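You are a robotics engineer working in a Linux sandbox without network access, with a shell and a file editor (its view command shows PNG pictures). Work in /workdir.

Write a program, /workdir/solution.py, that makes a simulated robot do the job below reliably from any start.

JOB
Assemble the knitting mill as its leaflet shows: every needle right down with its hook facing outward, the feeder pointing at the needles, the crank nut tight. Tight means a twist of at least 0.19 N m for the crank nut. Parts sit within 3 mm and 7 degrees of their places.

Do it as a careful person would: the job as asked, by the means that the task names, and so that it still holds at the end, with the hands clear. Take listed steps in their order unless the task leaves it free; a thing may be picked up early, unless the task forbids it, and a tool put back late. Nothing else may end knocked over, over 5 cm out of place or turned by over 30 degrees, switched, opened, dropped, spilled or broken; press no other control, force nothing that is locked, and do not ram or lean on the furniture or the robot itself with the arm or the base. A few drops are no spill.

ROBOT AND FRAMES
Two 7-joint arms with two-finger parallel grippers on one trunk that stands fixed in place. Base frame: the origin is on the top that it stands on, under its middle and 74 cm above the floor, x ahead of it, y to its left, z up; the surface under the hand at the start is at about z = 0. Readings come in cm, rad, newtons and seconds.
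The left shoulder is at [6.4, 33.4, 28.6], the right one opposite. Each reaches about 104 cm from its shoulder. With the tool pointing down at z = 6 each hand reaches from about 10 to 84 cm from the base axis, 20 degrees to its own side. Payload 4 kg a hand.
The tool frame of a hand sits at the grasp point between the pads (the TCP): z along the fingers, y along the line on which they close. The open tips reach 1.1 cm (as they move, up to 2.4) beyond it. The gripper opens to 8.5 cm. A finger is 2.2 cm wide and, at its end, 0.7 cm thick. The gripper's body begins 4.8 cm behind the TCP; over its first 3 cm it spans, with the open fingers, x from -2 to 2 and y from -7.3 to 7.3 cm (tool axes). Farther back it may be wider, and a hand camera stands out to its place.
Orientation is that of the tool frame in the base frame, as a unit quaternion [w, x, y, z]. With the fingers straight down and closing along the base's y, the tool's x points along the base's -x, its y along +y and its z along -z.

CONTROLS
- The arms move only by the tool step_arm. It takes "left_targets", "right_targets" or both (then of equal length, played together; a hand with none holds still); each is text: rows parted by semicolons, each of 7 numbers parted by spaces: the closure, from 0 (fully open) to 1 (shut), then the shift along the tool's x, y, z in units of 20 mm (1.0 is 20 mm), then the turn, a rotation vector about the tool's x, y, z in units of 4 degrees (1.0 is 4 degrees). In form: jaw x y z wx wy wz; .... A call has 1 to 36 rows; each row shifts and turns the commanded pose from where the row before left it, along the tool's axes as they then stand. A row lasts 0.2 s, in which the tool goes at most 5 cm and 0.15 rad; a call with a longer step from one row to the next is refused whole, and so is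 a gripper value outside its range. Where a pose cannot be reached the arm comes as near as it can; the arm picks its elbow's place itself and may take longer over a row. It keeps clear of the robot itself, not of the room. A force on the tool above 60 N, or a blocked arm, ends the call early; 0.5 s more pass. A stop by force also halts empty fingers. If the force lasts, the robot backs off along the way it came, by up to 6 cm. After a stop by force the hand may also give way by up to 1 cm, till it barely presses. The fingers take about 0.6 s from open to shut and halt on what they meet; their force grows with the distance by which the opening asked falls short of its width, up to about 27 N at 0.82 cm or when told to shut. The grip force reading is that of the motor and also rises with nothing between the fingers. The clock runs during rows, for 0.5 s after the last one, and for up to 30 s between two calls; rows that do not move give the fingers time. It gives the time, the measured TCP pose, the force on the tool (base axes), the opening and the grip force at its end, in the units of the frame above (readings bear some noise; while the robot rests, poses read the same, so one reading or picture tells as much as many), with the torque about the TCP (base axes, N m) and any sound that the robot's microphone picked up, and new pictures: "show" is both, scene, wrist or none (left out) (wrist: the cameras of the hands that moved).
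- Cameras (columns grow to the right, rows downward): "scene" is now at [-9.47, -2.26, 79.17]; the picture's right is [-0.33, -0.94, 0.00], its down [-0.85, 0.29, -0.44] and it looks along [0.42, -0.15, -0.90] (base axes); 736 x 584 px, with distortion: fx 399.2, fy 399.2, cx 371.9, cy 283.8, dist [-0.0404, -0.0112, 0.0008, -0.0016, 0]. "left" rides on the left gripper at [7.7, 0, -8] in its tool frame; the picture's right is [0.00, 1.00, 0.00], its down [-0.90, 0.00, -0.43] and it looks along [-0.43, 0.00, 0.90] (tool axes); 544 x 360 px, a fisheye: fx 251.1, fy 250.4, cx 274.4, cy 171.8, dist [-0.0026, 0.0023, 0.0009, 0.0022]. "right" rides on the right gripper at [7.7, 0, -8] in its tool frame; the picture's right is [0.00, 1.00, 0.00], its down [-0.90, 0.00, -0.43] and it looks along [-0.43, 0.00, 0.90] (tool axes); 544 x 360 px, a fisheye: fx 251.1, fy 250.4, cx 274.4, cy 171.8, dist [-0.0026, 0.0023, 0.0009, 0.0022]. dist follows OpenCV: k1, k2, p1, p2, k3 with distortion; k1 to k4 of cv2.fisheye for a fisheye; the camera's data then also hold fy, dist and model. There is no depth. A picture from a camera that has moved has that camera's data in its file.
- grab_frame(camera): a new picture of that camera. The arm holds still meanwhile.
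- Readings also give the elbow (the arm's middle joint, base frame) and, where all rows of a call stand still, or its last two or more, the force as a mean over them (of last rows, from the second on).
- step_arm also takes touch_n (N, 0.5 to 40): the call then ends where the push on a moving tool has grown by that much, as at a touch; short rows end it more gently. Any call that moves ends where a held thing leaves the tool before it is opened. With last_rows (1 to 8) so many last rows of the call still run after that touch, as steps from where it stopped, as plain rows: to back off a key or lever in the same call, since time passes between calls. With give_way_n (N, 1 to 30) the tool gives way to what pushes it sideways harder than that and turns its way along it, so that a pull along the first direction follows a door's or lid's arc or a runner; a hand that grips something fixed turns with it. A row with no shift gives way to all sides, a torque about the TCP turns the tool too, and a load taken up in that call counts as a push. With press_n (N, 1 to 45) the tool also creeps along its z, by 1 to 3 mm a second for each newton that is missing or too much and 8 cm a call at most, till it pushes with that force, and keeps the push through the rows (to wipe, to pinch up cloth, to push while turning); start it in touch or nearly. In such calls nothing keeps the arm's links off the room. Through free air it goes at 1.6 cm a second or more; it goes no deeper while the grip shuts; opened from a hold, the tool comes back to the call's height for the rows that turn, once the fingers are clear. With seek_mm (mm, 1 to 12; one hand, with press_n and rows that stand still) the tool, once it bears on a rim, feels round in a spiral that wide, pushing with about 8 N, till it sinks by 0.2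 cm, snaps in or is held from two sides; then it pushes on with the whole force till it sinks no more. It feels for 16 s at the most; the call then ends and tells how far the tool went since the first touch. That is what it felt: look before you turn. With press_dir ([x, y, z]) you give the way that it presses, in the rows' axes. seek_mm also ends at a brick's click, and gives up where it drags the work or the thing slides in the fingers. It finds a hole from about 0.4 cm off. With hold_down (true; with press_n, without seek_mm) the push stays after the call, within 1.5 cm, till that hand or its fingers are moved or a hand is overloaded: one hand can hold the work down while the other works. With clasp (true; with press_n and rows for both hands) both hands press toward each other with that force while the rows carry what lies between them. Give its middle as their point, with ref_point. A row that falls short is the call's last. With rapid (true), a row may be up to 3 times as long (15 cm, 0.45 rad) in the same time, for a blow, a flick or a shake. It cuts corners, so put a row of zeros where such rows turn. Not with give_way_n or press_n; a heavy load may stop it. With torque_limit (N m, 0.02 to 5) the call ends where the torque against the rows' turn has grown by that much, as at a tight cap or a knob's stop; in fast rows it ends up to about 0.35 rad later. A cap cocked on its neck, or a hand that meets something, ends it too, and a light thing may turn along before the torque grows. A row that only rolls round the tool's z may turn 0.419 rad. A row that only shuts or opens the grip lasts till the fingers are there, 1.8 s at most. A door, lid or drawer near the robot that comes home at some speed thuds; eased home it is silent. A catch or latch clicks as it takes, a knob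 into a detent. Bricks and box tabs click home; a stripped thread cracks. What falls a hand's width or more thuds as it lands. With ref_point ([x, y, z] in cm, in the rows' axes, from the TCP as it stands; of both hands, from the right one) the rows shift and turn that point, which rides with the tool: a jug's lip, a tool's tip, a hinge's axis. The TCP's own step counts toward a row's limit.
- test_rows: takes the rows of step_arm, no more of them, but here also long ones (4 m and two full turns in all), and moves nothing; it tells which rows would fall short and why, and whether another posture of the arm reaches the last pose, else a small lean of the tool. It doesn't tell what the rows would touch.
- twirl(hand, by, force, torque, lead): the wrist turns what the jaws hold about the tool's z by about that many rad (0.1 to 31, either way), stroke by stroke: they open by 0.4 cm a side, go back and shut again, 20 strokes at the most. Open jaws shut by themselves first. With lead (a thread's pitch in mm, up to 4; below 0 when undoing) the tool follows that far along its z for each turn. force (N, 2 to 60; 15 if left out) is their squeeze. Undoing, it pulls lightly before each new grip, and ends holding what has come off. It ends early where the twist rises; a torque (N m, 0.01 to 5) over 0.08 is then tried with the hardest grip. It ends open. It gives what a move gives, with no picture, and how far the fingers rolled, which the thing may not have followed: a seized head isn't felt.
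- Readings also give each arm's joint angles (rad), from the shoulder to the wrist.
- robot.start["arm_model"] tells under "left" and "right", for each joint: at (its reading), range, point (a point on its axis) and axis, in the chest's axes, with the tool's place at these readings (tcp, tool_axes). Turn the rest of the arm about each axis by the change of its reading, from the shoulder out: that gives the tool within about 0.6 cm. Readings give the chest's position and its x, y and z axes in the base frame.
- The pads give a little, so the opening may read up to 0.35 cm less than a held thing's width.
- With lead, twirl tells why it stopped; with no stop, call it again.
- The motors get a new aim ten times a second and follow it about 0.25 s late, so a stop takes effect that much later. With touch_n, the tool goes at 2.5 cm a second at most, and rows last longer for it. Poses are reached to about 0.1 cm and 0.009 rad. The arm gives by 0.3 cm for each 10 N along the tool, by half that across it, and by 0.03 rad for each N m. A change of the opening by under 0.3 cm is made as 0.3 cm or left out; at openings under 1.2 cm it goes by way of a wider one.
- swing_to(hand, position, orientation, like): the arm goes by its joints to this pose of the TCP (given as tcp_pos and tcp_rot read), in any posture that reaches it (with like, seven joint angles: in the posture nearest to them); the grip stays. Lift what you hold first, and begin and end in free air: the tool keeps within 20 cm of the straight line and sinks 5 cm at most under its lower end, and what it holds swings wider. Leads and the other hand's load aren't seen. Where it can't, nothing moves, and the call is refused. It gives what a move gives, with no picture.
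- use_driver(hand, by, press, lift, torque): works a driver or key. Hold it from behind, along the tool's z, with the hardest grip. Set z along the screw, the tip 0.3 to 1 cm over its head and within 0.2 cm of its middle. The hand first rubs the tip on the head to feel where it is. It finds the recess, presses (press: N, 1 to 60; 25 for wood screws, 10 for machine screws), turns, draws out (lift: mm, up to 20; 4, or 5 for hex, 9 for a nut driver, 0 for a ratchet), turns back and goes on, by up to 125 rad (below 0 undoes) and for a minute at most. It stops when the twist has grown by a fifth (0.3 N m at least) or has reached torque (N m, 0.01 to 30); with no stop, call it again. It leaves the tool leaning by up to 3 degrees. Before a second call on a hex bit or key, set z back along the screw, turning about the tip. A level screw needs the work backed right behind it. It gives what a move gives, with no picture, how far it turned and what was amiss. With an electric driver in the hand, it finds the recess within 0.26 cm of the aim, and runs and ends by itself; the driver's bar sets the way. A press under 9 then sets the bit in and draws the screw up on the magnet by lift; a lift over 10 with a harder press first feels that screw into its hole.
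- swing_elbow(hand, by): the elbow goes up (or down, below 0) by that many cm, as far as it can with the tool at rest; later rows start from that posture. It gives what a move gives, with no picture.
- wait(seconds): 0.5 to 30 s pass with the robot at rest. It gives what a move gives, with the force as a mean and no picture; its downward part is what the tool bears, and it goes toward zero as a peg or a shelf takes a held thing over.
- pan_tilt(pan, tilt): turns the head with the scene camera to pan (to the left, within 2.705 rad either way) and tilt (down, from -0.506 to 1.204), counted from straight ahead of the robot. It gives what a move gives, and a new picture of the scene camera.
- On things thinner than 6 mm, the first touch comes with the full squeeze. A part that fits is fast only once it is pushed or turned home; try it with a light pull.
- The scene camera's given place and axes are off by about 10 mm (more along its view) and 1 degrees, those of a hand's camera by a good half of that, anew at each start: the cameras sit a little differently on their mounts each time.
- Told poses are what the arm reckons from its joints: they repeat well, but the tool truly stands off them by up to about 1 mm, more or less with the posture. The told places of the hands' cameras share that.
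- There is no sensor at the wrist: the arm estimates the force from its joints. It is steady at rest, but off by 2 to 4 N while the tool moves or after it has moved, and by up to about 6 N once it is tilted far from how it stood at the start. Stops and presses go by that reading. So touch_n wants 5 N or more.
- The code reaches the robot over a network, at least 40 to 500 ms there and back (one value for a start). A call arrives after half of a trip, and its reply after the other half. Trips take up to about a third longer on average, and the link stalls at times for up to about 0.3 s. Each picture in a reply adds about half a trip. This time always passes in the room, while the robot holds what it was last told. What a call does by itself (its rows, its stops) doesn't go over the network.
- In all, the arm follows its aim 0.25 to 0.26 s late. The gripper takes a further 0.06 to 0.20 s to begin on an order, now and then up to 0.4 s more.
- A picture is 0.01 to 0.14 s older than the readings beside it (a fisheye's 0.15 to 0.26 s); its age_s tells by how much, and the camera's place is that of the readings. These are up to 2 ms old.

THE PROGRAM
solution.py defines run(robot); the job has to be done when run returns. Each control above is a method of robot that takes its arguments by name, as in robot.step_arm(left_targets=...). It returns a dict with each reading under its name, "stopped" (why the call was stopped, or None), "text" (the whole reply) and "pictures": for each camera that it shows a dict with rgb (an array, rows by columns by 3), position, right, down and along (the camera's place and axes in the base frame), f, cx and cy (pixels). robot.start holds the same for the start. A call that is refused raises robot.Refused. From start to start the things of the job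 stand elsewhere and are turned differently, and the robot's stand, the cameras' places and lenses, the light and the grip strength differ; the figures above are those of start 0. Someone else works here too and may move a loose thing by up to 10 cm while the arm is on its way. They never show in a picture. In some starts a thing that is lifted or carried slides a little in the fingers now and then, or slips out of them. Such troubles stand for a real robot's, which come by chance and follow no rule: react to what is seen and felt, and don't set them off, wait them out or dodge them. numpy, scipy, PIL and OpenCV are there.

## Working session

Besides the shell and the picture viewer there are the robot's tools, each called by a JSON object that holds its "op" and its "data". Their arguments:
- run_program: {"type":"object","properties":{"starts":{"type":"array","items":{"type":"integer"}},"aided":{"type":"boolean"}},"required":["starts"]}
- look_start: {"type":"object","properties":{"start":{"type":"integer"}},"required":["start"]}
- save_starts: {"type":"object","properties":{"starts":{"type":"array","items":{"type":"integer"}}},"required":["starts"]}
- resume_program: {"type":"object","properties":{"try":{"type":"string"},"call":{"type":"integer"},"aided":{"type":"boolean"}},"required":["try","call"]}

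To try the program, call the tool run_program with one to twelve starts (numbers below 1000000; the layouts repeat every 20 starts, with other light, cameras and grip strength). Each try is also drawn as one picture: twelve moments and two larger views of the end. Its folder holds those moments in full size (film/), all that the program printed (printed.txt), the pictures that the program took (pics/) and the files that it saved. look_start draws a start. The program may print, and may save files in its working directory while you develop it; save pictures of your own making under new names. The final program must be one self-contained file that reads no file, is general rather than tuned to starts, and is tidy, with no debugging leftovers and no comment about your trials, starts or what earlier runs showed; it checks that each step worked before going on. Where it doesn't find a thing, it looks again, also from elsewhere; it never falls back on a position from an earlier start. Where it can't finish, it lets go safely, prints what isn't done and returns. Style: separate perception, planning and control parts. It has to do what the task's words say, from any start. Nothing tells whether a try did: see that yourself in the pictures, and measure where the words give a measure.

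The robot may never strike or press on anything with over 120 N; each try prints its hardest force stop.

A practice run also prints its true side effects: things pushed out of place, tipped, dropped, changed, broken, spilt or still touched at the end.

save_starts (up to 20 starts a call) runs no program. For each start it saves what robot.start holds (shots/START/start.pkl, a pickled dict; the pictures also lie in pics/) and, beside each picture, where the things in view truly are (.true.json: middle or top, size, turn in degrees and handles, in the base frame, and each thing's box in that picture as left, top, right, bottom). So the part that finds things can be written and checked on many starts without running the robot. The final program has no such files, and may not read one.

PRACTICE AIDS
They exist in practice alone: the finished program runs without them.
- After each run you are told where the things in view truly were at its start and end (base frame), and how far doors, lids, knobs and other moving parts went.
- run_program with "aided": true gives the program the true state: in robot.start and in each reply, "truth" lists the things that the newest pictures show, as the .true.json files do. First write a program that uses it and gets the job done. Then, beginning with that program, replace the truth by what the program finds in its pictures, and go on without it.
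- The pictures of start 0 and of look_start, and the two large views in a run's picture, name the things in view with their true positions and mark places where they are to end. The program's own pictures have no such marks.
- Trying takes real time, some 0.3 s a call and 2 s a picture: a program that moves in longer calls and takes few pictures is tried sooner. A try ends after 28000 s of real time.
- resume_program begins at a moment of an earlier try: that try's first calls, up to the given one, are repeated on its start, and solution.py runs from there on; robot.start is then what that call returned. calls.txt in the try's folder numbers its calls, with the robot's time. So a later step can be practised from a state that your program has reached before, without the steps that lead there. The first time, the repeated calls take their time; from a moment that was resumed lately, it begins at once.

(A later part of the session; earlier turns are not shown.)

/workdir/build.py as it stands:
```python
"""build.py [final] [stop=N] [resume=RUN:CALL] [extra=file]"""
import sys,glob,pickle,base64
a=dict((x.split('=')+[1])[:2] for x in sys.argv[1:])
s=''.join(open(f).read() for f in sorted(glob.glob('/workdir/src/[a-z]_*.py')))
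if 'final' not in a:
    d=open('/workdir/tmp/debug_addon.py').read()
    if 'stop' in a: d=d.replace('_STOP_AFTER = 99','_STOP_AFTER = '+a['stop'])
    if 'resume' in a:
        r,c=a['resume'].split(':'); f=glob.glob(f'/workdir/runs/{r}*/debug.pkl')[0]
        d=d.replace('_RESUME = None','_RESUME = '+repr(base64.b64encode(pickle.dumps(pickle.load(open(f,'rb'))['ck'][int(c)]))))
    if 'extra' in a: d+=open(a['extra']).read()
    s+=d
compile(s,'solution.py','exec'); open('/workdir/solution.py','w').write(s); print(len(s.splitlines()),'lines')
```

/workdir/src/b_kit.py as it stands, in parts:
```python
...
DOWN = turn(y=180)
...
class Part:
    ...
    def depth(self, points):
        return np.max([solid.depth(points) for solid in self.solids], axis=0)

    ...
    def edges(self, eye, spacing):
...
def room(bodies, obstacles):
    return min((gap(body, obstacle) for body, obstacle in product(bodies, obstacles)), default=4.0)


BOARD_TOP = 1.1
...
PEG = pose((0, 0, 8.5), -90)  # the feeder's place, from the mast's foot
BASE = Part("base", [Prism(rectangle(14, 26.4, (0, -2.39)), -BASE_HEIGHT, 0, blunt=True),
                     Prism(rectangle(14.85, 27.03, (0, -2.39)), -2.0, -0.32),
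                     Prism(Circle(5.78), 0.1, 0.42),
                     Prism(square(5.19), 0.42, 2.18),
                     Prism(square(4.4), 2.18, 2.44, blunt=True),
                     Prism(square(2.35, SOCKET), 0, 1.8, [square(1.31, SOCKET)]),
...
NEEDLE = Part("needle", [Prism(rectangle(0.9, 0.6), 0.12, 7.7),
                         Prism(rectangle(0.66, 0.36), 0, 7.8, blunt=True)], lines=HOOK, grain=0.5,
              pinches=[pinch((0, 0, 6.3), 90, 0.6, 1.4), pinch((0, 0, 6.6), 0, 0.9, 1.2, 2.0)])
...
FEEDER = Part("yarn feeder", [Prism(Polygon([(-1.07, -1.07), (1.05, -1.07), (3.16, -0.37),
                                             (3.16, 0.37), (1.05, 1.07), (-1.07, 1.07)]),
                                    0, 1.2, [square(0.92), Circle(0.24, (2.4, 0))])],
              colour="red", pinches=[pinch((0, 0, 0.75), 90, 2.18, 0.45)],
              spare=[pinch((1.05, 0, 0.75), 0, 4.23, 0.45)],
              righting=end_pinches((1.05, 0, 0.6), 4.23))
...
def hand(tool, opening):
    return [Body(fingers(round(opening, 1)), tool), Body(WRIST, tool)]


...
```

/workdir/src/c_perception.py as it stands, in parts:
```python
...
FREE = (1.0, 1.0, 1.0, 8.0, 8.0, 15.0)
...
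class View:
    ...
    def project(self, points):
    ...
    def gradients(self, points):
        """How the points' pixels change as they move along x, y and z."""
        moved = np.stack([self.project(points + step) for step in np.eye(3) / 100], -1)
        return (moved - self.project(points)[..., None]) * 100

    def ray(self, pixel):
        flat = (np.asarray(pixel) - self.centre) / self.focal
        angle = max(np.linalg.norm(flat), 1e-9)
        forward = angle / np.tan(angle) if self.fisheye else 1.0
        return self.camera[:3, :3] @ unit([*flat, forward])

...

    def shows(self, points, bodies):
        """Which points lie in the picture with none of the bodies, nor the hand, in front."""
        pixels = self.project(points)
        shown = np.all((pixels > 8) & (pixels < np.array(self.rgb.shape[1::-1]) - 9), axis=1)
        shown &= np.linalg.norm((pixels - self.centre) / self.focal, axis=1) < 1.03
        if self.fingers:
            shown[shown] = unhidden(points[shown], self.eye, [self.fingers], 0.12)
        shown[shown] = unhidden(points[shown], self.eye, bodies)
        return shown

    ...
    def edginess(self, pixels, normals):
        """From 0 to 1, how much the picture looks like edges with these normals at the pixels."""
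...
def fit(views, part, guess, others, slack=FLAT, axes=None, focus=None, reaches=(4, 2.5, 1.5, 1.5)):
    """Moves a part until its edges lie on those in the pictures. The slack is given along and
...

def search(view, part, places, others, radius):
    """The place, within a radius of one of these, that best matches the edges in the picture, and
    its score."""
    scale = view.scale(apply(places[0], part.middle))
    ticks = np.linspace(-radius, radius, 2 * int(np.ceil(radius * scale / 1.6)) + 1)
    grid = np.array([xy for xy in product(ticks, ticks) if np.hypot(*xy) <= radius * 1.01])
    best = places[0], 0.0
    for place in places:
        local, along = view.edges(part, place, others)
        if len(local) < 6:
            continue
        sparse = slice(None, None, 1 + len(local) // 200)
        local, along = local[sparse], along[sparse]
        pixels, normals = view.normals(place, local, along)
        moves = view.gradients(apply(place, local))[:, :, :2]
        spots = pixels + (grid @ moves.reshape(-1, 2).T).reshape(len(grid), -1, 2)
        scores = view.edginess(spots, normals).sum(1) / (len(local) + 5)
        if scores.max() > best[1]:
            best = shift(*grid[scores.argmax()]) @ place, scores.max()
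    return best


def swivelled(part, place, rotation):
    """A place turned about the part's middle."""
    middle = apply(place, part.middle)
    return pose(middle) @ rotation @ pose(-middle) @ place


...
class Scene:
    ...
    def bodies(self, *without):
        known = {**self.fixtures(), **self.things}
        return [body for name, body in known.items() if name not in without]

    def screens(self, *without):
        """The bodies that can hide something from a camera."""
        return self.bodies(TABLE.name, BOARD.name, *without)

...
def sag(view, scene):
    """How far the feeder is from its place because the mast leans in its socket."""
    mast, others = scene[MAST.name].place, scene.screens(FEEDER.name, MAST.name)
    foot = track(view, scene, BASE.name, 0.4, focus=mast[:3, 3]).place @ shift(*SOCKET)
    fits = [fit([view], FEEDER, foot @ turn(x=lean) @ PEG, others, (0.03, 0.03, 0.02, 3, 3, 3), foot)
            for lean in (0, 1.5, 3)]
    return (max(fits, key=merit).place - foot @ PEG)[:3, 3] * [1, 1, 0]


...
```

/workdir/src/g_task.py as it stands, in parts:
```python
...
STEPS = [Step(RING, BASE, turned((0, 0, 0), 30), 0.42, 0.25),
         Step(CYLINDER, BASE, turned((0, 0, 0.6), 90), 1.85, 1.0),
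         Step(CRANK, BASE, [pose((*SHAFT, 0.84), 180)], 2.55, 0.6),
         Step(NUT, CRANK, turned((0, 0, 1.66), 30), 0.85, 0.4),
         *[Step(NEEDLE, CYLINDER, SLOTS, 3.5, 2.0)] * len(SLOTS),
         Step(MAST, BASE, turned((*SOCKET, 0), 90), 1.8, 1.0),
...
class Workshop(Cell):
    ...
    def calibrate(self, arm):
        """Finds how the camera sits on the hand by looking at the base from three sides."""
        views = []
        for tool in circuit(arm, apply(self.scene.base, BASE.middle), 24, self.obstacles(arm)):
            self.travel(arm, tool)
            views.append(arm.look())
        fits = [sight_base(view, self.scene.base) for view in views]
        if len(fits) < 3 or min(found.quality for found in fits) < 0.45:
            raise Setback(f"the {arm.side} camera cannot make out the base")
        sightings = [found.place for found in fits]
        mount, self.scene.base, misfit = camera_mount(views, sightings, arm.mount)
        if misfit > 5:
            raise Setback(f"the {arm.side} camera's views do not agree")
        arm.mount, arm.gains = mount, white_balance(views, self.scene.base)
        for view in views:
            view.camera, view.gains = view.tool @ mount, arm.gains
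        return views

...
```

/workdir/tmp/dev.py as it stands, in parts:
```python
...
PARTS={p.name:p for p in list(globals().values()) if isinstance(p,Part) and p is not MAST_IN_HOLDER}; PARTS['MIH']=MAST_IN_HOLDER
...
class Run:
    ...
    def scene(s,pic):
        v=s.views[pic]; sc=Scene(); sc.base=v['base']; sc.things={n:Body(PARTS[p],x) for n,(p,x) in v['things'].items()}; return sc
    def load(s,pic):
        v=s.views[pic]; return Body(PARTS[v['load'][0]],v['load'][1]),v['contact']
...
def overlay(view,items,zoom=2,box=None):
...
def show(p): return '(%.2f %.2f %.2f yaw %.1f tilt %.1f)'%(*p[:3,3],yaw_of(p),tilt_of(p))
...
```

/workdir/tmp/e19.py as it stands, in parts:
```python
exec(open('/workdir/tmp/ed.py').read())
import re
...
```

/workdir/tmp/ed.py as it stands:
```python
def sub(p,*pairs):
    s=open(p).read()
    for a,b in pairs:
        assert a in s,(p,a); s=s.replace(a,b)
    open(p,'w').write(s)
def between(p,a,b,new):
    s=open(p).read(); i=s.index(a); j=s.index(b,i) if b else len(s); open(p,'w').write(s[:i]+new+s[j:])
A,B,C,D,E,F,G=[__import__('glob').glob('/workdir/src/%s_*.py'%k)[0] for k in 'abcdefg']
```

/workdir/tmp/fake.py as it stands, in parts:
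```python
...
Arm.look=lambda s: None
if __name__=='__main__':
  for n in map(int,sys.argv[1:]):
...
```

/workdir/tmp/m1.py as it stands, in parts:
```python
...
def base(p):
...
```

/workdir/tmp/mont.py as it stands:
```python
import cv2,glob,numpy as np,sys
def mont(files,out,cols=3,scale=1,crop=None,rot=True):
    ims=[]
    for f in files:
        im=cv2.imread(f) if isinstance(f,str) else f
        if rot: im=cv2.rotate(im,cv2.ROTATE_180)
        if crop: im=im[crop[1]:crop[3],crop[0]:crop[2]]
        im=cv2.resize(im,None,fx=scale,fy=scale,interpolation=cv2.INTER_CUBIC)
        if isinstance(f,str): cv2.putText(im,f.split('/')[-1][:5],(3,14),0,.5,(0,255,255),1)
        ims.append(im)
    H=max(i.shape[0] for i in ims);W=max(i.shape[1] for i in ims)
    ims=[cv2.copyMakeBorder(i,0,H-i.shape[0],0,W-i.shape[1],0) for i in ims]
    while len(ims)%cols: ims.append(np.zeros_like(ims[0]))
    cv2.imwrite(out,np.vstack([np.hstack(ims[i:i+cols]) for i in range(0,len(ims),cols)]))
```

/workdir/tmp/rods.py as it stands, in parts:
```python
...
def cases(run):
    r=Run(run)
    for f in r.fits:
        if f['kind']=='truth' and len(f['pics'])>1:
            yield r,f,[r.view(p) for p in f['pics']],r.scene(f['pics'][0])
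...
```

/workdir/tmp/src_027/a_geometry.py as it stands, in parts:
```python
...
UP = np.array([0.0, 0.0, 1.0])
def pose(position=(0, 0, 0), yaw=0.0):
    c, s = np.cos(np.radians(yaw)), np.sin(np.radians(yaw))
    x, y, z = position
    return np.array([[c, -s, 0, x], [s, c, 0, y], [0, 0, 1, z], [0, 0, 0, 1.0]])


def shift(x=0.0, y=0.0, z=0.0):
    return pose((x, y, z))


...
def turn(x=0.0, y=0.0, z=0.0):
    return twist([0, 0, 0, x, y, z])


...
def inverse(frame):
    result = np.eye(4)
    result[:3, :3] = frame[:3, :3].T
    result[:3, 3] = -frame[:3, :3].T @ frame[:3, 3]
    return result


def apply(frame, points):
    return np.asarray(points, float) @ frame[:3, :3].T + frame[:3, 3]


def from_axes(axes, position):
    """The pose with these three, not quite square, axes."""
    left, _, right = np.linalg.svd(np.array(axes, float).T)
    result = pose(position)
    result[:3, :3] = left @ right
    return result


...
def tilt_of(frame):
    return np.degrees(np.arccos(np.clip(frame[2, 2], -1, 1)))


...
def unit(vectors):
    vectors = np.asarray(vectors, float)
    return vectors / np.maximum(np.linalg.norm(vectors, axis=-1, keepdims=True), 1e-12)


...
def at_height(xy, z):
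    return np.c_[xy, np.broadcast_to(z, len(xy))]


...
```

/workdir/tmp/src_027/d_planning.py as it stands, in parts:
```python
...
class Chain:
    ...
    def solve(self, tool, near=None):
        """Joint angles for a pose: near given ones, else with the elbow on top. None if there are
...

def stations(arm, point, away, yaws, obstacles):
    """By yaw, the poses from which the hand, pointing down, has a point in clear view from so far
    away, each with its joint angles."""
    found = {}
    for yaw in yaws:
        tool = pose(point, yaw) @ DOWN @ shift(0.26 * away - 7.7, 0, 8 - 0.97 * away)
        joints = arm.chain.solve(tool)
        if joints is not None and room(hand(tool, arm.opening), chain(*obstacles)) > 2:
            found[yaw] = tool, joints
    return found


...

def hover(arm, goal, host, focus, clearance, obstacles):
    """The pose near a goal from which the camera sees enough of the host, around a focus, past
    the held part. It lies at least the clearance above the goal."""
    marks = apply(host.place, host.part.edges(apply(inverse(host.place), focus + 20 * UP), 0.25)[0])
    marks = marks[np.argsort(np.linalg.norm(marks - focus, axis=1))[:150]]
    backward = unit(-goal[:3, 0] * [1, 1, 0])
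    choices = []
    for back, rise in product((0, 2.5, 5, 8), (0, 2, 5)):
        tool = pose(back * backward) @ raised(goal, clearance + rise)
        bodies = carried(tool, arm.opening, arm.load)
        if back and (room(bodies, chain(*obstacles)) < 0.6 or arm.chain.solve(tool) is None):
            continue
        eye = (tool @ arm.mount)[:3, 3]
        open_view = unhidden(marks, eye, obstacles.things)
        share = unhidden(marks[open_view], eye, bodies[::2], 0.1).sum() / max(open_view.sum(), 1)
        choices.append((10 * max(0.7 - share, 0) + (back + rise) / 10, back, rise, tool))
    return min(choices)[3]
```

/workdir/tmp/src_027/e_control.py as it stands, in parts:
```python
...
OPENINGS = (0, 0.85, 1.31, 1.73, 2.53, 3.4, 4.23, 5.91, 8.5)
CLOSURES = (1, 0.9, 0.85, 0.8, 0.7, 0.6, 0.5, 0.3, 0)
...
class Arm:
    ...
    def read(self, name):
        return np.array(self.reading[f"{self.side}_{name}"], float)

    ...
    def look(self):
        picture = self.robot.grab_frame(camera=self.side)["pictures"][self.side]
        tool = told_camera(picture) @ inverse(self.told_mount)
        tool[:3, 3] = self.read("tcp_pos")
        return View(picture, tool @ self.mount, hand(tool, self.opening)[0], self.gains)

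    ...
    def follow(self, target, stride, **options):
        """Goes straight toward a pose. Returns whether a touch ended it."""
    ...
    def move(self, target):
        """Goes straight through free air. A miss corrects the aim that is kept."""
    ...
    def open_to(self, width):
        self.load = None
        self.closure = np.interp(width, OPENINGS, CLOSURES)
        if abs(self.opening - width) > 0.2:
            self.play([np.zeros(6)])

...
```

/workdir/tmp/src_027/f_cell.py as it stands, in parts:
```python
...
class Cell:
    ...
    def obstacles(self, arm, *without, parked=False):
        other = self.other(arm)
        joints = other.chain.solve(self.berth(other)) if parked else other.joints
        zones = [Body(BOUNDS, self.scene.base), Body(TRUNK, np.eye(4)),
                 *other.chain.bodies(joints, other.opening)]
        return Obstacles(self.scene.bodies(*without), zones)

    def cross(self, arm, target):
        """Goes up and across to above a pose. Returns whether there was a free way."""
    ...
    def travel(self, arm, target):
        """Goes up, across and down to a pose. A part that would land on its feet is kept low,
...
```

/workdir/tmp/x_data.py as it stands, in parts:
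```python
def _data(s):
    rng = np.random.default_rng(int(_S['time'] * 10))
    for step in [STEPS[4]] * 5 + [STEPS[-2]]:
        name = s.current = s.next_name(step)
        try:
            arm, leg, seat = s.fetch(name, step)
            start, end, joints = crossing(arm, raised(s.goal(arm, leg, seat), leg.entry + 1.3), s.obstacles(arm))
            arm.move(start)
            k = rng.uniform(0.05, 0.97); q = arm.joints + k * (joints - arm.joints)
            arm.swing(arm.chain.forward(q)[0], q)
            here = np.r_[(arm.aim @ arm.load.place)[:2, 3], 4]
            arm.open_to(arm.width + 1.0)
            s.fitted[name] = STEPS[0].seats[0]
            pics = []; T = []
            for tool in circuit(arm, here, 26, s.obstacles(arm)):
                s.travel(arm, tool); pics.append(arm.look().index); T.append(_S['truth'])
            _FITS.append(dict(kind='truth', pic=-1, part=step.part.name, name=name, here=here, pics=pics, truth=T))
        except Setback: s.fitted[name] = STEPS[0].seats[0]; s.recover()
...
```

View /workdir/tmp/v044.png

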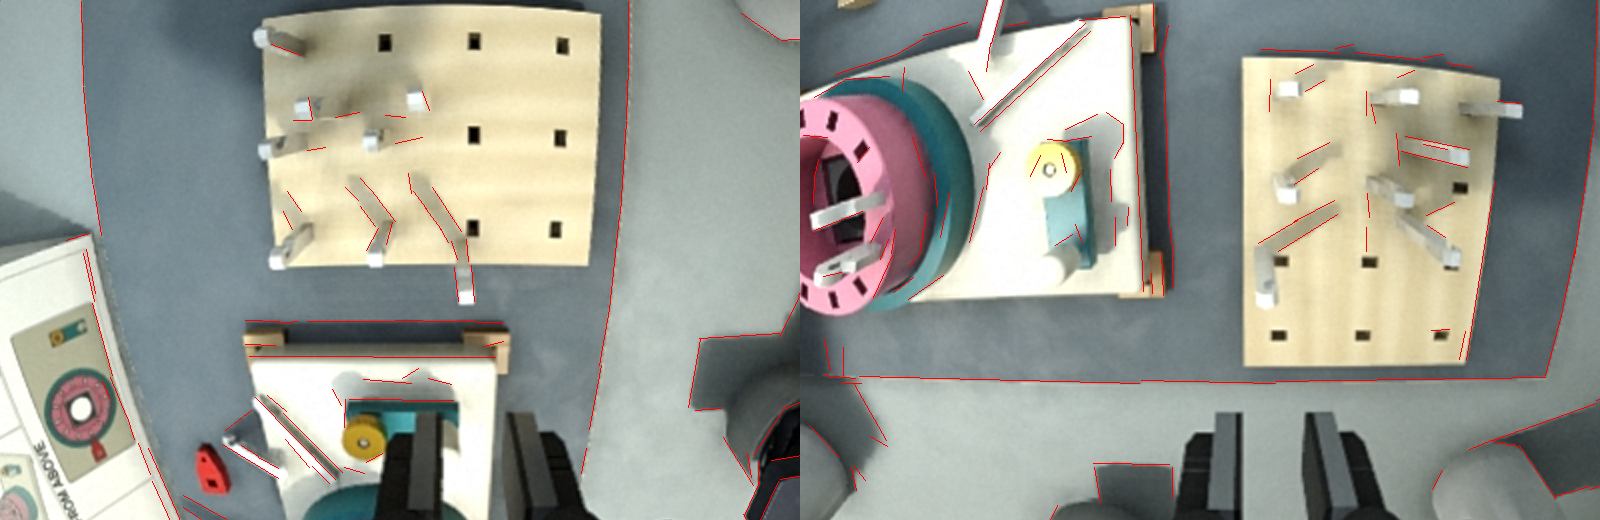

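```bash
cd /workdir && cat > tmp/e20.py <<'E'
exec(open('/workdir/tmp/ed.py').read())
between(D,'def stations(','def hover(','''def stations(arm, point, eye, yaws, obstacles):
    """By yaw, the poses from which the hand, pointing down, has a point in view, each with its
    joint angles. The camera is then so far to the side of the point and so high above it."""
    found = {}
    for yaw in yaws:
        tool = pose(point, yaw) @ DOWN @ shift(eye[0] - 7.7, 0, 8 - eye[1])
        joints = arm.chain.solve(tool)
        if joints is not None and room(hand(tool, arm.opening), chain(*obstacles)) > 2:
            found[yaw] = tool, joints
    return found


def vantage(arm, point, away, obstacles):
    """A pose from which the arm can look at a point, with the least turn of its joints."""
    eye = 0.26 * away, 0.97 * away
    choices = stations(arm, point, eye, range(0, 360, 45), obstacles).values()
    return min(choices, key=lambda choice: np.abs(choice[1] - arm.joints).max(), default=[None])[0]


def circuit(arm, point, eye, obstacles):
    """Three poses from which the arm can look at a point, if possible a quarter turn apart."""
    places, choices = stations(arm, point, eye, range(0, 360, 30), obstacles), []
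    for first, way in product(places, (90, -90, 60, -60, 30, -30)):
        yaws = [(first + index * way) % 360 for index in range(3)]
        if all(yaw in places for yaw in yaws):
            path = [arm.joints] + [places[yaw][1] for yaw in yaws]
            choices.append((np.abs(np.diff(path, axis=0)).max(1).sum() - abs(way), yaws))
    return [places[yaw][0] for yaw in min(choices)[1]] if choices else []


''')
sub(G,('''        views = []
        for tool in circuit(arm, apply(self.scene.base, BASE.middle), 24, self.obstacles(arm)):
            self.travel(arm, tool)
            views.append(arm.look())
''','''        views = self.look_round(arm, apply(self.scene.base, BASE.middle), (6.2, 23.3))
'''))
s=open(F).read().rstrip('\n')+'''

    def look_round(self, arm, point, eye):
        views = []
        for tool in circuit(arm, point, eye, self.obstacles(arm)):
            self.travel(arm, tool)
            views.append(arm.look())
        return views


'''
open(F,'w').write(s)
sub(C,('''    fits = [fit([view], FEEDER, foot @ turn(x=lean) @ PEG, others, (0.03, 0.03, 0.02, 3, 3, 3), foot)
            for lean in (0, 1.5, 3)]''','''    slack = (0.03, 0.03, 0.02, 3, 3, 3)
    fits = [fit([view], FEEDER, foot @ turn(x=lean) @ PEG, others, slack, foot)
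            for lean in (0, 1.5, 3)]'''))
s=open('/workdir/tmp/x_data.py').read()
s=s.replace('''            here = np.r_[(arm.aim @ arm.load.place)[:2, 3], 4]
            arm.open_to(arm.width + 1.0)
''','''            go = np.r_[(end[:2, 3] - start[:2, 3]) / max(np.linalg.norm(end[:2, 3] - start[:2, 3]), 1), 0]
            arm.move(arm.aim @ turn(y=rng.uniform(-8, 8)))
            arm.load = None; arm.closure = np.interp(arm.width + 1.0, OPENINGS, CLOSURES)
            arm.follow(pose(go * 4) @ arm.aim, rng.uniform(.5, 2.1))
            here = np.r_[arm.aim[:2, 3], 3]
            arm.open_to(8.5)
''').replace("circuit(arm, here, 26,","circuit(arm, here, (11, 23),").replace("[STEPS[4]] * 5","[STEPS[4]] * 6")
open('/workdir/tmp/x_data2.py','w').write(s)
E
python tmp/e20.py && awk 'length>100{print FILENAME": "FNR}' src/*.py; python build.py resume=028_start184:151 extra=tmp/x_data2.py
```

```text
2012 lines
```

{"op": "resume_program", "data": {"try": "runs/028_start184", "call": 151, "aided": true}}

```text
start 184: the program ran to its end; ended at 803 s after 131 calls; force stops 0; side effects: none; picture: runs/030_start184/film.png
truly, at the start (base frame, cm): cam ring middle [36.5, 25.1, 2.4], turned -90.0 degrees; needle cylinder middle [19.4, 29.5, 3.9], turned 89.0 degrees; mill needle middle [16.5, -19.9, 5.0], turned -90.0 degrees; mill needle middle [16.5, -24.9, 5.0], turned -90.0 degrees; mill needle middle [16.5, -29.9, 5.0], turned -90.0 degrees; mill needle middle [21.0, -19.9, 5.0], turned -90.0 degrees; mill needle middle [21.0, -24.9, 5.0], turned -90.0 degrees; mill needle middle [21.0, -29.9, 5.0], turned -90.0 degrees; mill needle middle [25.5, -19.9, 5.0], turned -90.0 degrees; mill needle middle [25.5, -24.9, 5.0], turned -90.0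 degrees; mill needle middle [25.5, -29.9, 5.0], turned -90.0 degrees; mill needle middle [30.0, -19.9, 5.0], turned -90.0 degrees; mill needle middle [30.0, -24.9, 5.0], turned -90.0 degrees; mill needle middle [30.0, -29.9, 5.0], turned -90.0 degrees; feeder mast middle [41.0, 6.6, 6.0], turned -90.0 degrees; yarn feeder middle [41.0, -1.4, 1.7], turned -90.0 degrees
truly, at the end (base frame, cm): cam ring middle [27.0, 3.6, 5.6], turned -153.0 degrees; needle cylinder middle [27.0, 3.6, 7.7], turned 91.0 degrees; mill needle middle [17.9, -7.5, 1.4], turned -19.0 degrees; mill needle middle [27.1, -1.2, 10.9], turned -89.0 degrees; mill needle middle [24.7, -0.6, 10.9], turned -119.0 degrees; mill needle middle [33.0, -16.4, 1.6], turned 106.0 degrees; mill needle middle [22.3, -14.6, 1.4], turned -99.0 degrees; mill needle middle [33.5, -11.9, 4.6], turned -87.0 degrees; mill needle middle [25.5, -19.9, 5.0], turned -90.0 degrees; mill needle middle [36.8, -8.0, 1.4], turned -13.0 degrees; mill needle middle [38.5, -7.6, 1.4], turned 175.0 degrees; mill needle middle [30.0, -19.9, 5.0], turned -90.0 degrees; mill needle middle [30.0, -24.9, 5.0], turned -90.0 degrees; mill needle middle [30.0, -29.9, 5.0], turned -90.0 degrees; feeder mast middle [36.6, 12.8, 1.7], turned -166.0 degrees; yarn feeder middle [41.0, -1.4, 1.7], turned -90.0 degrees
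The knitting mill is assembled.
 282  803.1 END wall 198s cpu 15s fitted 13 setbacks 0
```

```bash
cd /workdir; python build.py resume=022_start161:171 extra=tmp/x_data2.py
```

```text
2012 lines
```

{"op": "resume_program", "data": {"try": "runs/022_start161", "call": 171, "aided": true}}

```text
start 161: the program ran to its end; ended at 936 s after 132 calls; force stops 0; side effects: none; picture: runs/031_start161/film.png
truly, at the start (base frame, cm): cam ring middle [38.1, 34.7, 2.4], turned 57.0 degrees; needle cylinder middle [19.0, 32.3, 3.9], turned -17.0 degrees; mill needle middle [16.5, -19.9, 5.0], turned -90.0 degrees; mill needle middle [16.5, -24.9, 5.0], turned -90.0 degrees; mill needle middle [16.5, -29.9, 5.0], turned -90.0 degrees; mill needle middle [21.0, -19.9, 5.0], turned -90.0 degrees; mill needle middle [21.0, -24.9, 5.0], turned -90.0 degrees; mill needle middle [21.0, -29.9, 5.0], turned -90.0 degrees; mill needle middle [25.5, -19.9, 5.0], turned -90.0 degrees; mill needle middle [25.5, -24.9, 5.0], turned -90.0 degrees; mill needle middle [25.5, -29.9, 5.0], turned -90.0 degrees; mill needle middle [30.0, -19.9, 5.0], turned -90.0 degrees; mill needle middle [30.0, -24.9, 5.0], turned -90.0 degrees; mill needle middle [30.0, -29.9, 5.0], turned -90.0 degrees; feeder mast middle [41.0, 6.6, 6.0], turned -90.0 degrees; yarn feeder middle [41.0, -1.4, 1.7], turned -90.0 degrees
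truly, at the end (base frame, cm): cam ring middle [27.0, 3.6, 5.6], turned 54.0 degrees; needle cylinder middle [27.0, 3.6, 7.7], turned -90.0 degrees; mill needle middle [17.9, -17.4, 5.0], turned -91.0 degrees; mill needle middle [27.0, -1.2, 10.9], turned -90.0 degrees; mill needle middle [24.6, -0.6, 10.9], turned -120.0 degrees; mill needle middle [21.2, -17.0, 3.0], turned -4.0 degrees; mill needle middle [32.2, -16.7, 1.6], turned -5.0 degrees; mill needle middle [38.1, -7.3, 1.4], turned 170.0 degrees; mill needle middle [25.5, -19.9, 5.0], turned -90.0 degrees; mill needle middle [33.4, -15.1, 1.8], turned 70.0 degrees; mill needle middle [27.2, -15.4, 1.4], turned -77.0 degrees; mill needle middle [30.0, -19.9, 5.0], turned -90.0 degrees; mill needle middle [30.0, -24.9, 5.0], turned -90.0 degrees; mill needle middle [30.0, -29.9, 5.0], turned -90.0 degrees; feeder mast middle [20.8, 12.0, 4.9], turned -92.0 degrees; yarn feeder middle [41.0, -1.4, 1.7], turned -90.0 degrees
The knitting mill is assembled.
 303  936.1 END wall 200s cpu 13s fitted 13 setbacks 0
```

```bash
cd /workdir/tmp && cat > t53.py <<'E'
from rods import *
rows=[]
for run in ('030_start184','031_start161'):
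    cs=list(cases(run)); print(run,[(f['pics'],f['here'][:2].round(0)) for r,f,v,s in cs])
    r,f,views,sc=cs[4]
    rows.append(np.hstack([v.picture['rgb'][:,40:-40,::-1] for v in views]))
cv2.imwrite('v045.png',np.vstack(rows))
E
python t53.py
```

```text
030_start184 [([36, 37, 38], array([33., -5.])), ([41, 42, 43], array([21., -8.])), ([46, 47, 48], array([ 27., -14.])), ([51, 52, 53], array([32., -3.])), ([56, 57, 58], array([28., -6.])), ([61, 62, 63], array([31., -5.])), ([66, 67, 68], array([34.,  9.]))]
031_start161 [([42, 43, 44], array([32., -2.])), ([47, 48, 49], array([ 19., -14.])), ([52, 53, 54], array([ 29., -12.])), ([57, 58, 59], array([ 32., -14.])), ([62, 63, 64], array([ 25., -13.])), ([67, 68, 69], array([ 30., -10.])), ([72, 73, 74], array([25., 14.]))]
```

View /workdir/tmp/v045.png

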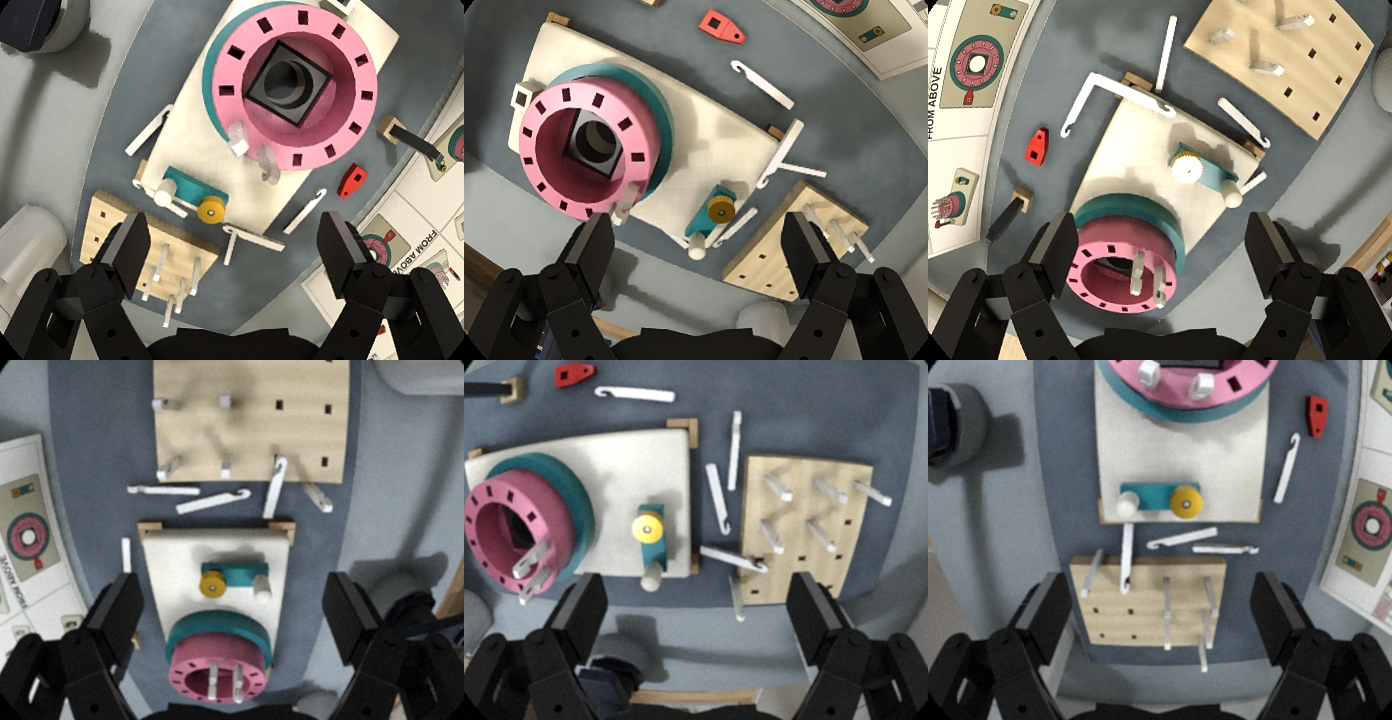

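```bash
cd /workdir && cat > tmp/e21.py <<'E'
exec(open('/workdir/tmp/ed.py').read())
between(C,'    def ray(self, pixel):','    def shows(','''    def ray(self, pixels):
        flat = (np.asarray(pixels) - self.centre) / self.focal
        angle = np.maximum(np.linalg.norm(flat, axis=-1, keepdims=True), 1e-9)
        forward = angle / np.tan(angle) if self.fisheye else np.ones_like(angle)
        return unit(np.concatenate([flat, forward], -1)) @ self.camera[:3, :3].T

    def meet(self, pixels, z):
        """Where the rays of pixels come down to a height."""
        ray = self.ray(pixels)
        return self.eye + ray * (z - self.eye[2]) / ray[..., 2:]

''')
between(C,'def search(','def swivelled(','''def best_match(views, part, places, others, offsets):
    """Of these places, each moved by any of the offsets, the one that best matches the edges in
    the pictures, and its score."""
    best = places[0], 0.0
    for place in places:
        scores, count = np.zeros(len(offsets)), 5
        for view in views:
            local, along = view.edges(part, place, others)
            if len(local) >= 6:
                sparse = slice(None, None, 1 + len(local) // 200)
                pixels, normals = view.normals(place, local[sparse], along[sparse])
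                moves = view.gradients(apply(place, local[sparse])).reshape(-1, 3)
                spots = pixels + (offsets @ moves.T).reshape(len(offsets), -1, 2)
                scores, count = scores + view.edginess(spots, normals).sum(1), count + len(pixels)
        if scores.max() / count > best[1]:
            best = pose(offsets[scores.argmax()]) @ place, scores.max() / count
    return best


def search(view, part, places, others, radius):
    """The best match on a level, within a radius of one of these places."""
    scale = view.scale(apply(places[0], part.middle))
    ticks = np.linspace(-radius, radius, 2 * int(np.ceil(radius * scale / 1.6)) + 1)
    grid = [xy for xy in product(ticks, ticks) if np.hypot(*xy) <= radius * 1.01]
    return best_match([view], part, places, others, at_height(grid, 0))


''')
E
python tmp/e21.py; cd tmp && cat > rods.py <<'E'
from dev import *
def streaks(view, bodies):
    """The straight edges in a picture that no known body explains, as the rays to their ends."""
    known = np.zeros(view.rgb.shape[:2], np.uint8)
    for body in bodies:
        local, _ = view.edges(*body, [other for other in bodies if other is not body])
        for pixel in np.round(view.project(apply(body.place, local))).astype(int):
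            cv2.circle(known, pixel, 2, 1, -1)
    grey = cv2.GaussianBlur(np.uint8(255 * view.rgb.min(2)), (0, 0), 0.6)
    ends = cv2.createLineSegmentDetector(scale=1.0).detect(grey)[0].reshape(-1, 2, 2)
    explained = cv2.remap(known, np.linspace(ends[:, 0], ends[:, 1], 7), None, cv2.INTER_NEAREST)
    ends = ends[(np.linalg.norm(ends[:, 1] - ends[:, 0], axis=1) > 9) & (explained.mean(0) < 0.6)]
    ends = ends[view.ray(ends.mean(1))[:, 2] < -0.5]
    return view.ray(ends[view.shows(view.meet(ends.mean(1), BOARD_TOP), [])])

def struts(views, scene, longest):
    """Unexplained straight edges in space, from pairs of streaks in two pictures: their ends."""
    sets = [(view.eye, streaks(view, scene.screens())) for view in views]
    found = []
    for (eye, rays), (other_eye, other_rays) in combinations(sets, 2):
        rays, other_rays = np.broadcast_arrays(rays[:, None], other_rays[None])
        ...
import itertools
def cut(eye, rays, other_eye, other_rays):
    """Where each streak's end rays meet the plane of each other streak."""
    normals = np.cross(other_rays[:, 0], other_rays[:, 1])
    reach = (normals @ (other_eye - eye))[:, None] / np.einsum("ikx,jx->ijk", rays, normals)
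    return eye + reach[..., None] * rays[:, None]
def struts(views, scene, longest):
    sets = [(view.eye, streaks(view, scene.screens())) for view in views]
    points = np.concatenate([np.concatenate([cut(*a, *b), cut(*b, *a).swapaxes(0, 1)], 2).reshape(-1, 4, 3)
                             for a, b in itertools.combinations(sets, 2)])
    along = unit(points[:, 1] - points[:, 0])
    marks = np.einsum("nkx,nx->nk", points - points[:, :1], along)
    span = np.ptp(marks, axis=1)
    overlap = np.abs(marks[:, 1] - marks[:, 0]) + np.abs(marks[:, 3] - marks[:, 2]) - span
    middles = points[:, 0] + along * (marks.min(1) + span / 2)[:, None]
    keep = (span < longest + 1) & (overlap > 0.8) & (points[..., 2].min(1) > -0.5) & (middles[:, 2] < 12)
    middles, along, span, overlap = middles[keep], along[keep], span[keep], overlap[keep]
    trail = middles[:, None] + along[:, None] * span[:, None, None] * np.linspace(-.45, .45, 9)[:, None]
    inside = np.max([part.depth(apply(inverse(place), trail)).mean(1) for part, place in scene.bodies()], axis=0)
    score = 0
    for view in views:
        flat = trail.reshape(-1, 3)
        pixels, normals = view.normals(np.eye(4), flat, along.repeat(9, 0))
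        score = score + view.edginess(pixels[:, None], normals[None].T.squeeze().T if 0 else normals) if 0 else score + edg(view, pixels, normals).reshape(-1, 9).mean(1)
    score = score * np.sqrt(overlap) * (inside < 0.4)
    order = np.argsort(-score)
    return middles[order], along[order], span[order], score[order]
def edg(view,p,n): return view.edginess(p[None],n)[0]
def rod_fits(views, part, scene, K=20):
    others = scene.screens(); length = 2 * part.middle[2]
    tried, fits = [], []
    for middle, along, span, score in zip(*struts(views, scene, length)):
        if any(np.linalg.norm(np.cross(middle - m, a)) < 0.9 and abs(along @ a) > 0.97 and np.linalg.norm(middle - m) < 3 for m, a in tried):
            continue
        tried.append((middle, along))
        across = unit(np.cross(along, UP + [0.01, 0, 0]))
        axes = from_axes([across, np.cross(along, across), along], middle)
        slide = (length - span) / 2 + 0.4
        ticks = np.linspace(-0.6, 0.6, 7)
        offsets = np.array(list(product(ticks, ticks, np.arange(-slide, slide + 0.01, 0.3)))) @ axes[:3, :3].T
        places = [axes @ turn(z=roll) @ pose(-part.middle) for roll in range(0, min(part.period, 180), 30)]
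        place, s = best_match(views, part, places, others, offsets)
        fits.append((fit(views, part, place, others, FREE), s, len(tried)))
        if len(tried) >= K: break
    return fits
def flips(views, part, found, others):
    ways = [turn(), turn(z=180), turn(x=180), turn(y=180)]
    return [fit(views, part, found.place @ pose(part.middle) @ way @ pose(-part.middle), others, FREE) for way in ways]
def cases(run):
    r=Run(run)
    for f in r.fits:
        if f['kind']=='truth' and len(f['pics'])>1:
            yield r,f,[r.view(p) for p in f['pics']],r.scene(f['pics'][0])
def strays(f,sc,part):
    T={}
    for tr in f['truth']:
        for t in tr or []:
            if t['name']==('mill needle' if part is NEEDLE else 'feeder mast'):
                c=np.array(t['centre'])
                if not any(b.part is part and np.linalg.norm(apply(b.place,part.middle)-c)<.6 for b in sc.things.values()): T[tuple(c.round(0))]=t
    return list(T.values())
if __name__=='__main__':
  for run in sys.argv[1:]:
    for r,f,views,sc in list(cases(run))[-3:]:
        part=PARTS[f['part']]; t0=time.time(); fits=rod_fits(views,part,sc); T=strays(f,sc,part)
        print(run,f['pics'],'%.0fs'%(time.time()-t0))
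        used=set()
        for t in T:
            d=[np.linalg.norm(apply(x.place,part.middle)-t['centre']) for x,s,k in fits]; near=[i for i in range(len(d)) if d[i]<1]; used|=set(near)
            i=max(near,key=lambda i:fits[i][0].quality) if near else int(np.argmin(d)); x,s,k=fits[i]
            print('  ',t['centre'],t['tilt'],'away %.0f'%np.linalg.norm((t['centre']-f['here'])[:2]),'d%.2f q%.2f n%d s%.2f k%d tilt%.0f'%(d[i],x.quality,x.count,s,k,tilt_of(x.place)),np.array([y.quality for y in flips(views,part,x,sc.screens())]) if near else '')
        print('   false',[ '%.2f/%d/%.2f'%(x.quality,x.count,s) for x,s,k in sorted((fits[i] for i in range(len(fits)) if i not in used),key=lambda z:-z[0].quality)[:4]])
E
python rods.py 030_start184 031_start161
```

```text
Traceback (most recent call last):
  File "/workdir/tmp/rods.py", line 87, in <module>
    part=PARTS[f['part']]; t0=time.time(); fits=rod_fits(views,part,sc); T=strays(f,sc,part)
                                                ~~~~~~~~^^^^^^^^^^^^^^^
  File "/workdir/tmp/rods.py", line 62, in rod_fits
    offsets = np.array(list(product(ticks, ticks, np.arange(-slide, slide + 0.01, 0.3)))) @ axes[:3, :3].T
              ~~~~~~~~~~~~~~~~~~~~~~~~~~~~~~~~~~~~~~~~~~~~~~~~~~~~~~~~~~~~~~~~~~~~~~~~~~~~^~~~~~~~~~~~~~~~
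ValueError: matmul: Input operand 1 has a mismatch in its core dimension 0, with gufunc signature (n?,k),(k,m?)->(n?,m?) (size 3 is different from 0)
```

```bash
cd /workdir/tmp && sed -i 's/slide = (length - span) \/ 2 + 0.4/slide = abs(length - span) \/ 2 + 0.4/' rods.py && python rods.py 030_start184 031_start161
```

```text
030_start184 [56, 57, 58] 3s
   [17.9, -7.5, 1.4] 90 away 10 d0.52 q0.82 n104 s0.60 k9 tilt91 [0.82 0.73 0.87 0.81]
   [33.0, -16.4, 1.6] 90 away 11 d0.86 q0.81 n145 s0.66 k6 tilt91 [0.72 0.64 0.81 0.75]
   [22.3, -14.6, 1.4] 90 away 10 d0.36 q0.84 n135 s0.68 k3 tilt90 [0.84 0.75 0.83 0.73]
   [33.5, -11.9, 4.6] 90 away 8 d0.36 q0.77 n179 s0.65 k18 tilt90 [0.79 0.69 0.73 0.68]
   [38.4, -7.6, 1.4] 90 away 11 d0.16 q0.87 n163 s0.69 k1 tilt88 [0.84 0.78 0.75 0.8 ]
   false ['0.79/82/0.56', '0.68/129/0.40', '0.68/145/0.55', '0.66/92/0.65']
030_start184 [61, 62, 63] 3s
   [17.9, -7.5, 1.4] 90 away 13 d5.58 q0.48 n145 s0.38 k18 tilt81 
   [33.0, -16.4, 1.6] 90 away 11 d0.08 q0.78 n131 s0.63 k8 tilt89 [0.74 0.79 0.81 0.78]
   [22.3, -14.6, 1.4] 90 away 13 d0.28 q0.80 n116 s0.70 k6 tilt87 [0.76 0.69 0.79 0.75]
   [33.5, -11.9, 4.6] 90 away 7 d0.24 q0.70 n183 s0.62 k19 tilt88 [0.7  0.69 0.63 0.6 ]
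   [36.8, -8.0, 1.4] 90 away 7 d0.32 q0.67 n163 s0.69 k2 tilt95 [0.67 0.64 0.61 0.59]
   [38.5, -7.6, 1.4] 90 away 8 d0.13 q0.70 n158 s0.71 k5 tilt91 [0.66 0.59 0.66 0.65]
   false ['0.90/49/0.67', '0.65/159/0.52', '0.63/172/0.57', '0.58/98/0.38']
030_start184 [66, 67, 68] 2s
   [36.6, 12.8, 1.7] 90 away 5 d1.14 q0.76 n179 s0.40 k8 tilt92 
   false ['0.81/37/0.53', '0.76/179/0.40', '0.71/62/0.43', '0.67/85/0.40']
031_start161 [62, 63, 64] 3s
   [17.9, -17.4, 5.0] 0 away 8 d3.87 q0.64 n161 s0.70 k6 tilt117 
   [21.2, -17.0, 3.0] 64 away 5 d0.29 q0.64 n161 s0.70 k6 tilt117 [0.65 0.62 0.67 0.64]
   [32.2, -16.7, 1.6] 90 away 8 d0.12 q0.68 n168 s0.68 k11 tilt89 [0.67 0.68 0.68 0.7 ]
   [38.1, -7.3, 1.4] 90 away 14 d0.05 q0.77 n134 s0.73 k4 tilt89 [0.79 0.75 0.63 0.66]
   [27.1, -15.4, 1.4] 90 away 3 d0.25 q0.60 n169 s0.73 k5 tilt89 [0.6  0.57 0.59 0.55]
   false ['0.64/151/0.55', '0.53/222/0.33', '0.52/151/0.53', '0.52/191/0.45']
031_start161 [67, 68, 69] 3s
   [17.9, -17.4, 5.0] 0 away 15 d0.19 q0.78 n87 s0.39 k17 tilt0 [0.78 0.69 0.68 0.64]
   [21.2, -17.0, 3.0] 64 away 12 d0.36 q0.77 n135 s0.71 k10 tilt119 [0.79 0.68 0.79 0.73]
   [32.2, -16.7, 1.6] 90 away 7 d0.13 q0.70 n165 s0.70 k7 tilt92 [0.71 0.7  0.65 0.67]
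   [38.1, -7.3, 1.4] 90 away 8 d0.19 q0.69 n161 s0.70 k1 tilt92 [0.62 0.59 0.66 0.6 ]
   [33.4, -15.0, 1.8] 95 away 6 d0.12 q0.73 n161 s0.71 k9 tilt86 [0.73 0.68 0.73 0.68]
   [27.2, -15.4, 1.4] 90 away 6 d0.21 q0.68 n156 s0.63 k5 tilt90 [0.68 0.63 0.66 0.59]
   false ['0.72/131/0.47', '0.68/148/0.64', '0.65/164/0.55', '0.53/143/0.50']
031_start161 [72, 73, 74] 2s
   [20.8, 12.0, 4.9] 90 away 4 d0.16 q0.80 n157 s0.50 k13 tilt90 [0.81 0.81 0.58 0.58]
   false ['0.75/158/0.55', '0.70/50/0.33', '0.69/59/0.51', '0.69/55/0.35']
```

```bash
cd /workdir/tmp && cat > t54.py <<'E'
from rods import *
def align(view,sc):
    f=fit([view],BASE,sc.base,sc.screens('base'),(.1,.1,.1,.3,.3,.3))
    view.camera=sc.base@inverse(f.place)@view.camera
    return f
ims=[]
for run,k in (('030_start184',4),('031_start161',5)):
    r,f,views,sc=list(cases(run))[k]
    for v in views:
        x=align(v,sc); print(show(inverse(sc.base)@x.place),'%.2f'%x.quality,x.count)
    part=NEEDLE; fits=rod_fits(views,part,sc); T=strays(f,sc,part)
    for t in T:
        d=[np.linalg.norm(apply(x.place,part.middle)-t['centre']) for x,s,k in fits]; near=[i for i in range(len(d)) if d[i]<1]
        if not near: print('missed',t['centre']); continue
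        x=max((fits[i][0] for i in near),key=merit); fl=flips(views,part,x,sc.screens()); x=max(fl,key=merit)
        print(t['centre'],apply(x.place,part.middle)-t['centre'],np.array([y.quality for y in fl]),x.place[2,:3])
        if len(ims)<12 and t['centre'][0]>30:
            for v in views:
                c=v.project(apply(x.place,part.middle)[None])[0]
                im=overlay(v,[(part,x.place,sc.screens())],4); ims.append(cv2.getRectSubPix(im,(340,340),tuple(np.round(c*4)+.5)))
cv2.imwrite('v046.png',np.vstack([np.hstack(ims[i::3]) for i in range(3)]))
E
python t54.py
```

```text
(-0.03 0.02 0.04 yaw -0.1 tilt 0.2) 0.76 267
(-0.04 -0.01 -0.03 yaw -0.0 tilt 0.1) 0.76 239
(-0.01 -0.07 0.01 yaw -0.1 tilt 0.1) 0.91 98
[17.9, -7.5, 1.4] [0.21 0.19 0.4 ] [0.83 0.76 0.84 0.8 ] [-0.9   0.43  0.03]
[33.0, -16.4, 1.6] [0.13 0.03 0.81] [0.72 0.7  0.82 0.72] [-1.   -0.01 -0.07]
[22.3, -14.6, 1.4] [ 0.31 -0.07  0.37] [0.86 0.78 0.85 0.74] [-0.92 -0.4   0.01]
[33.5, -11.9, 4.6] [0.24 0.04 0.41] [0.78 0.68 0.72 0.65] [-0.97  0.26 -0.01]
[38.4, -7.6, 1.4] [ 0.1  -0.14  0.34] [0.77 0.71 0.74 0.71] [-0.89  0.46 -0.01]
(-0.03 -0.05 -0.01 yaw -0.2 tilt 0.2) 0.88 197
(0.05 -0.01 -0.02 yaw 0.1 tilt 0.3) 0.79 272
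(0.03 -0.21 -0.01 yaw -0.1 tilt 0.1) 0.66 169
[17.9, -17.4, 5.0] [0.11 0.21 0.18] [0.81 0.64 0.72 0.72] [-0.   -0.01  1.  ]
[21.2, -17.0, 3.0] [0.12 0.66 0.21] [0.86 0.8  0.84 0.74] [-0.73  0.53 -0.44]
[32.2, -16.7, 1.6] [0.07 0.13 0.17] [0.72 0.72 0.71 0.68] [-0.99  0.12 -0.02]
[38.1, -7.3, 1.4] [ 0.08 -0.13  0.37] [0.65 0.61 0.65 0.59] [-0.8   0.6   0.02]
[33.4, -15.0, 1.8] [0.05 0.07 0.48] [0.65 0.56 0.68 0.61] [-1.    0.01 -0.1 ]
[27.2, -15.4, 1.4] [0.13 0.12 0.43] [0.63 0.6  0.66 0.63] [-0.92  0.38 -0.02]
```

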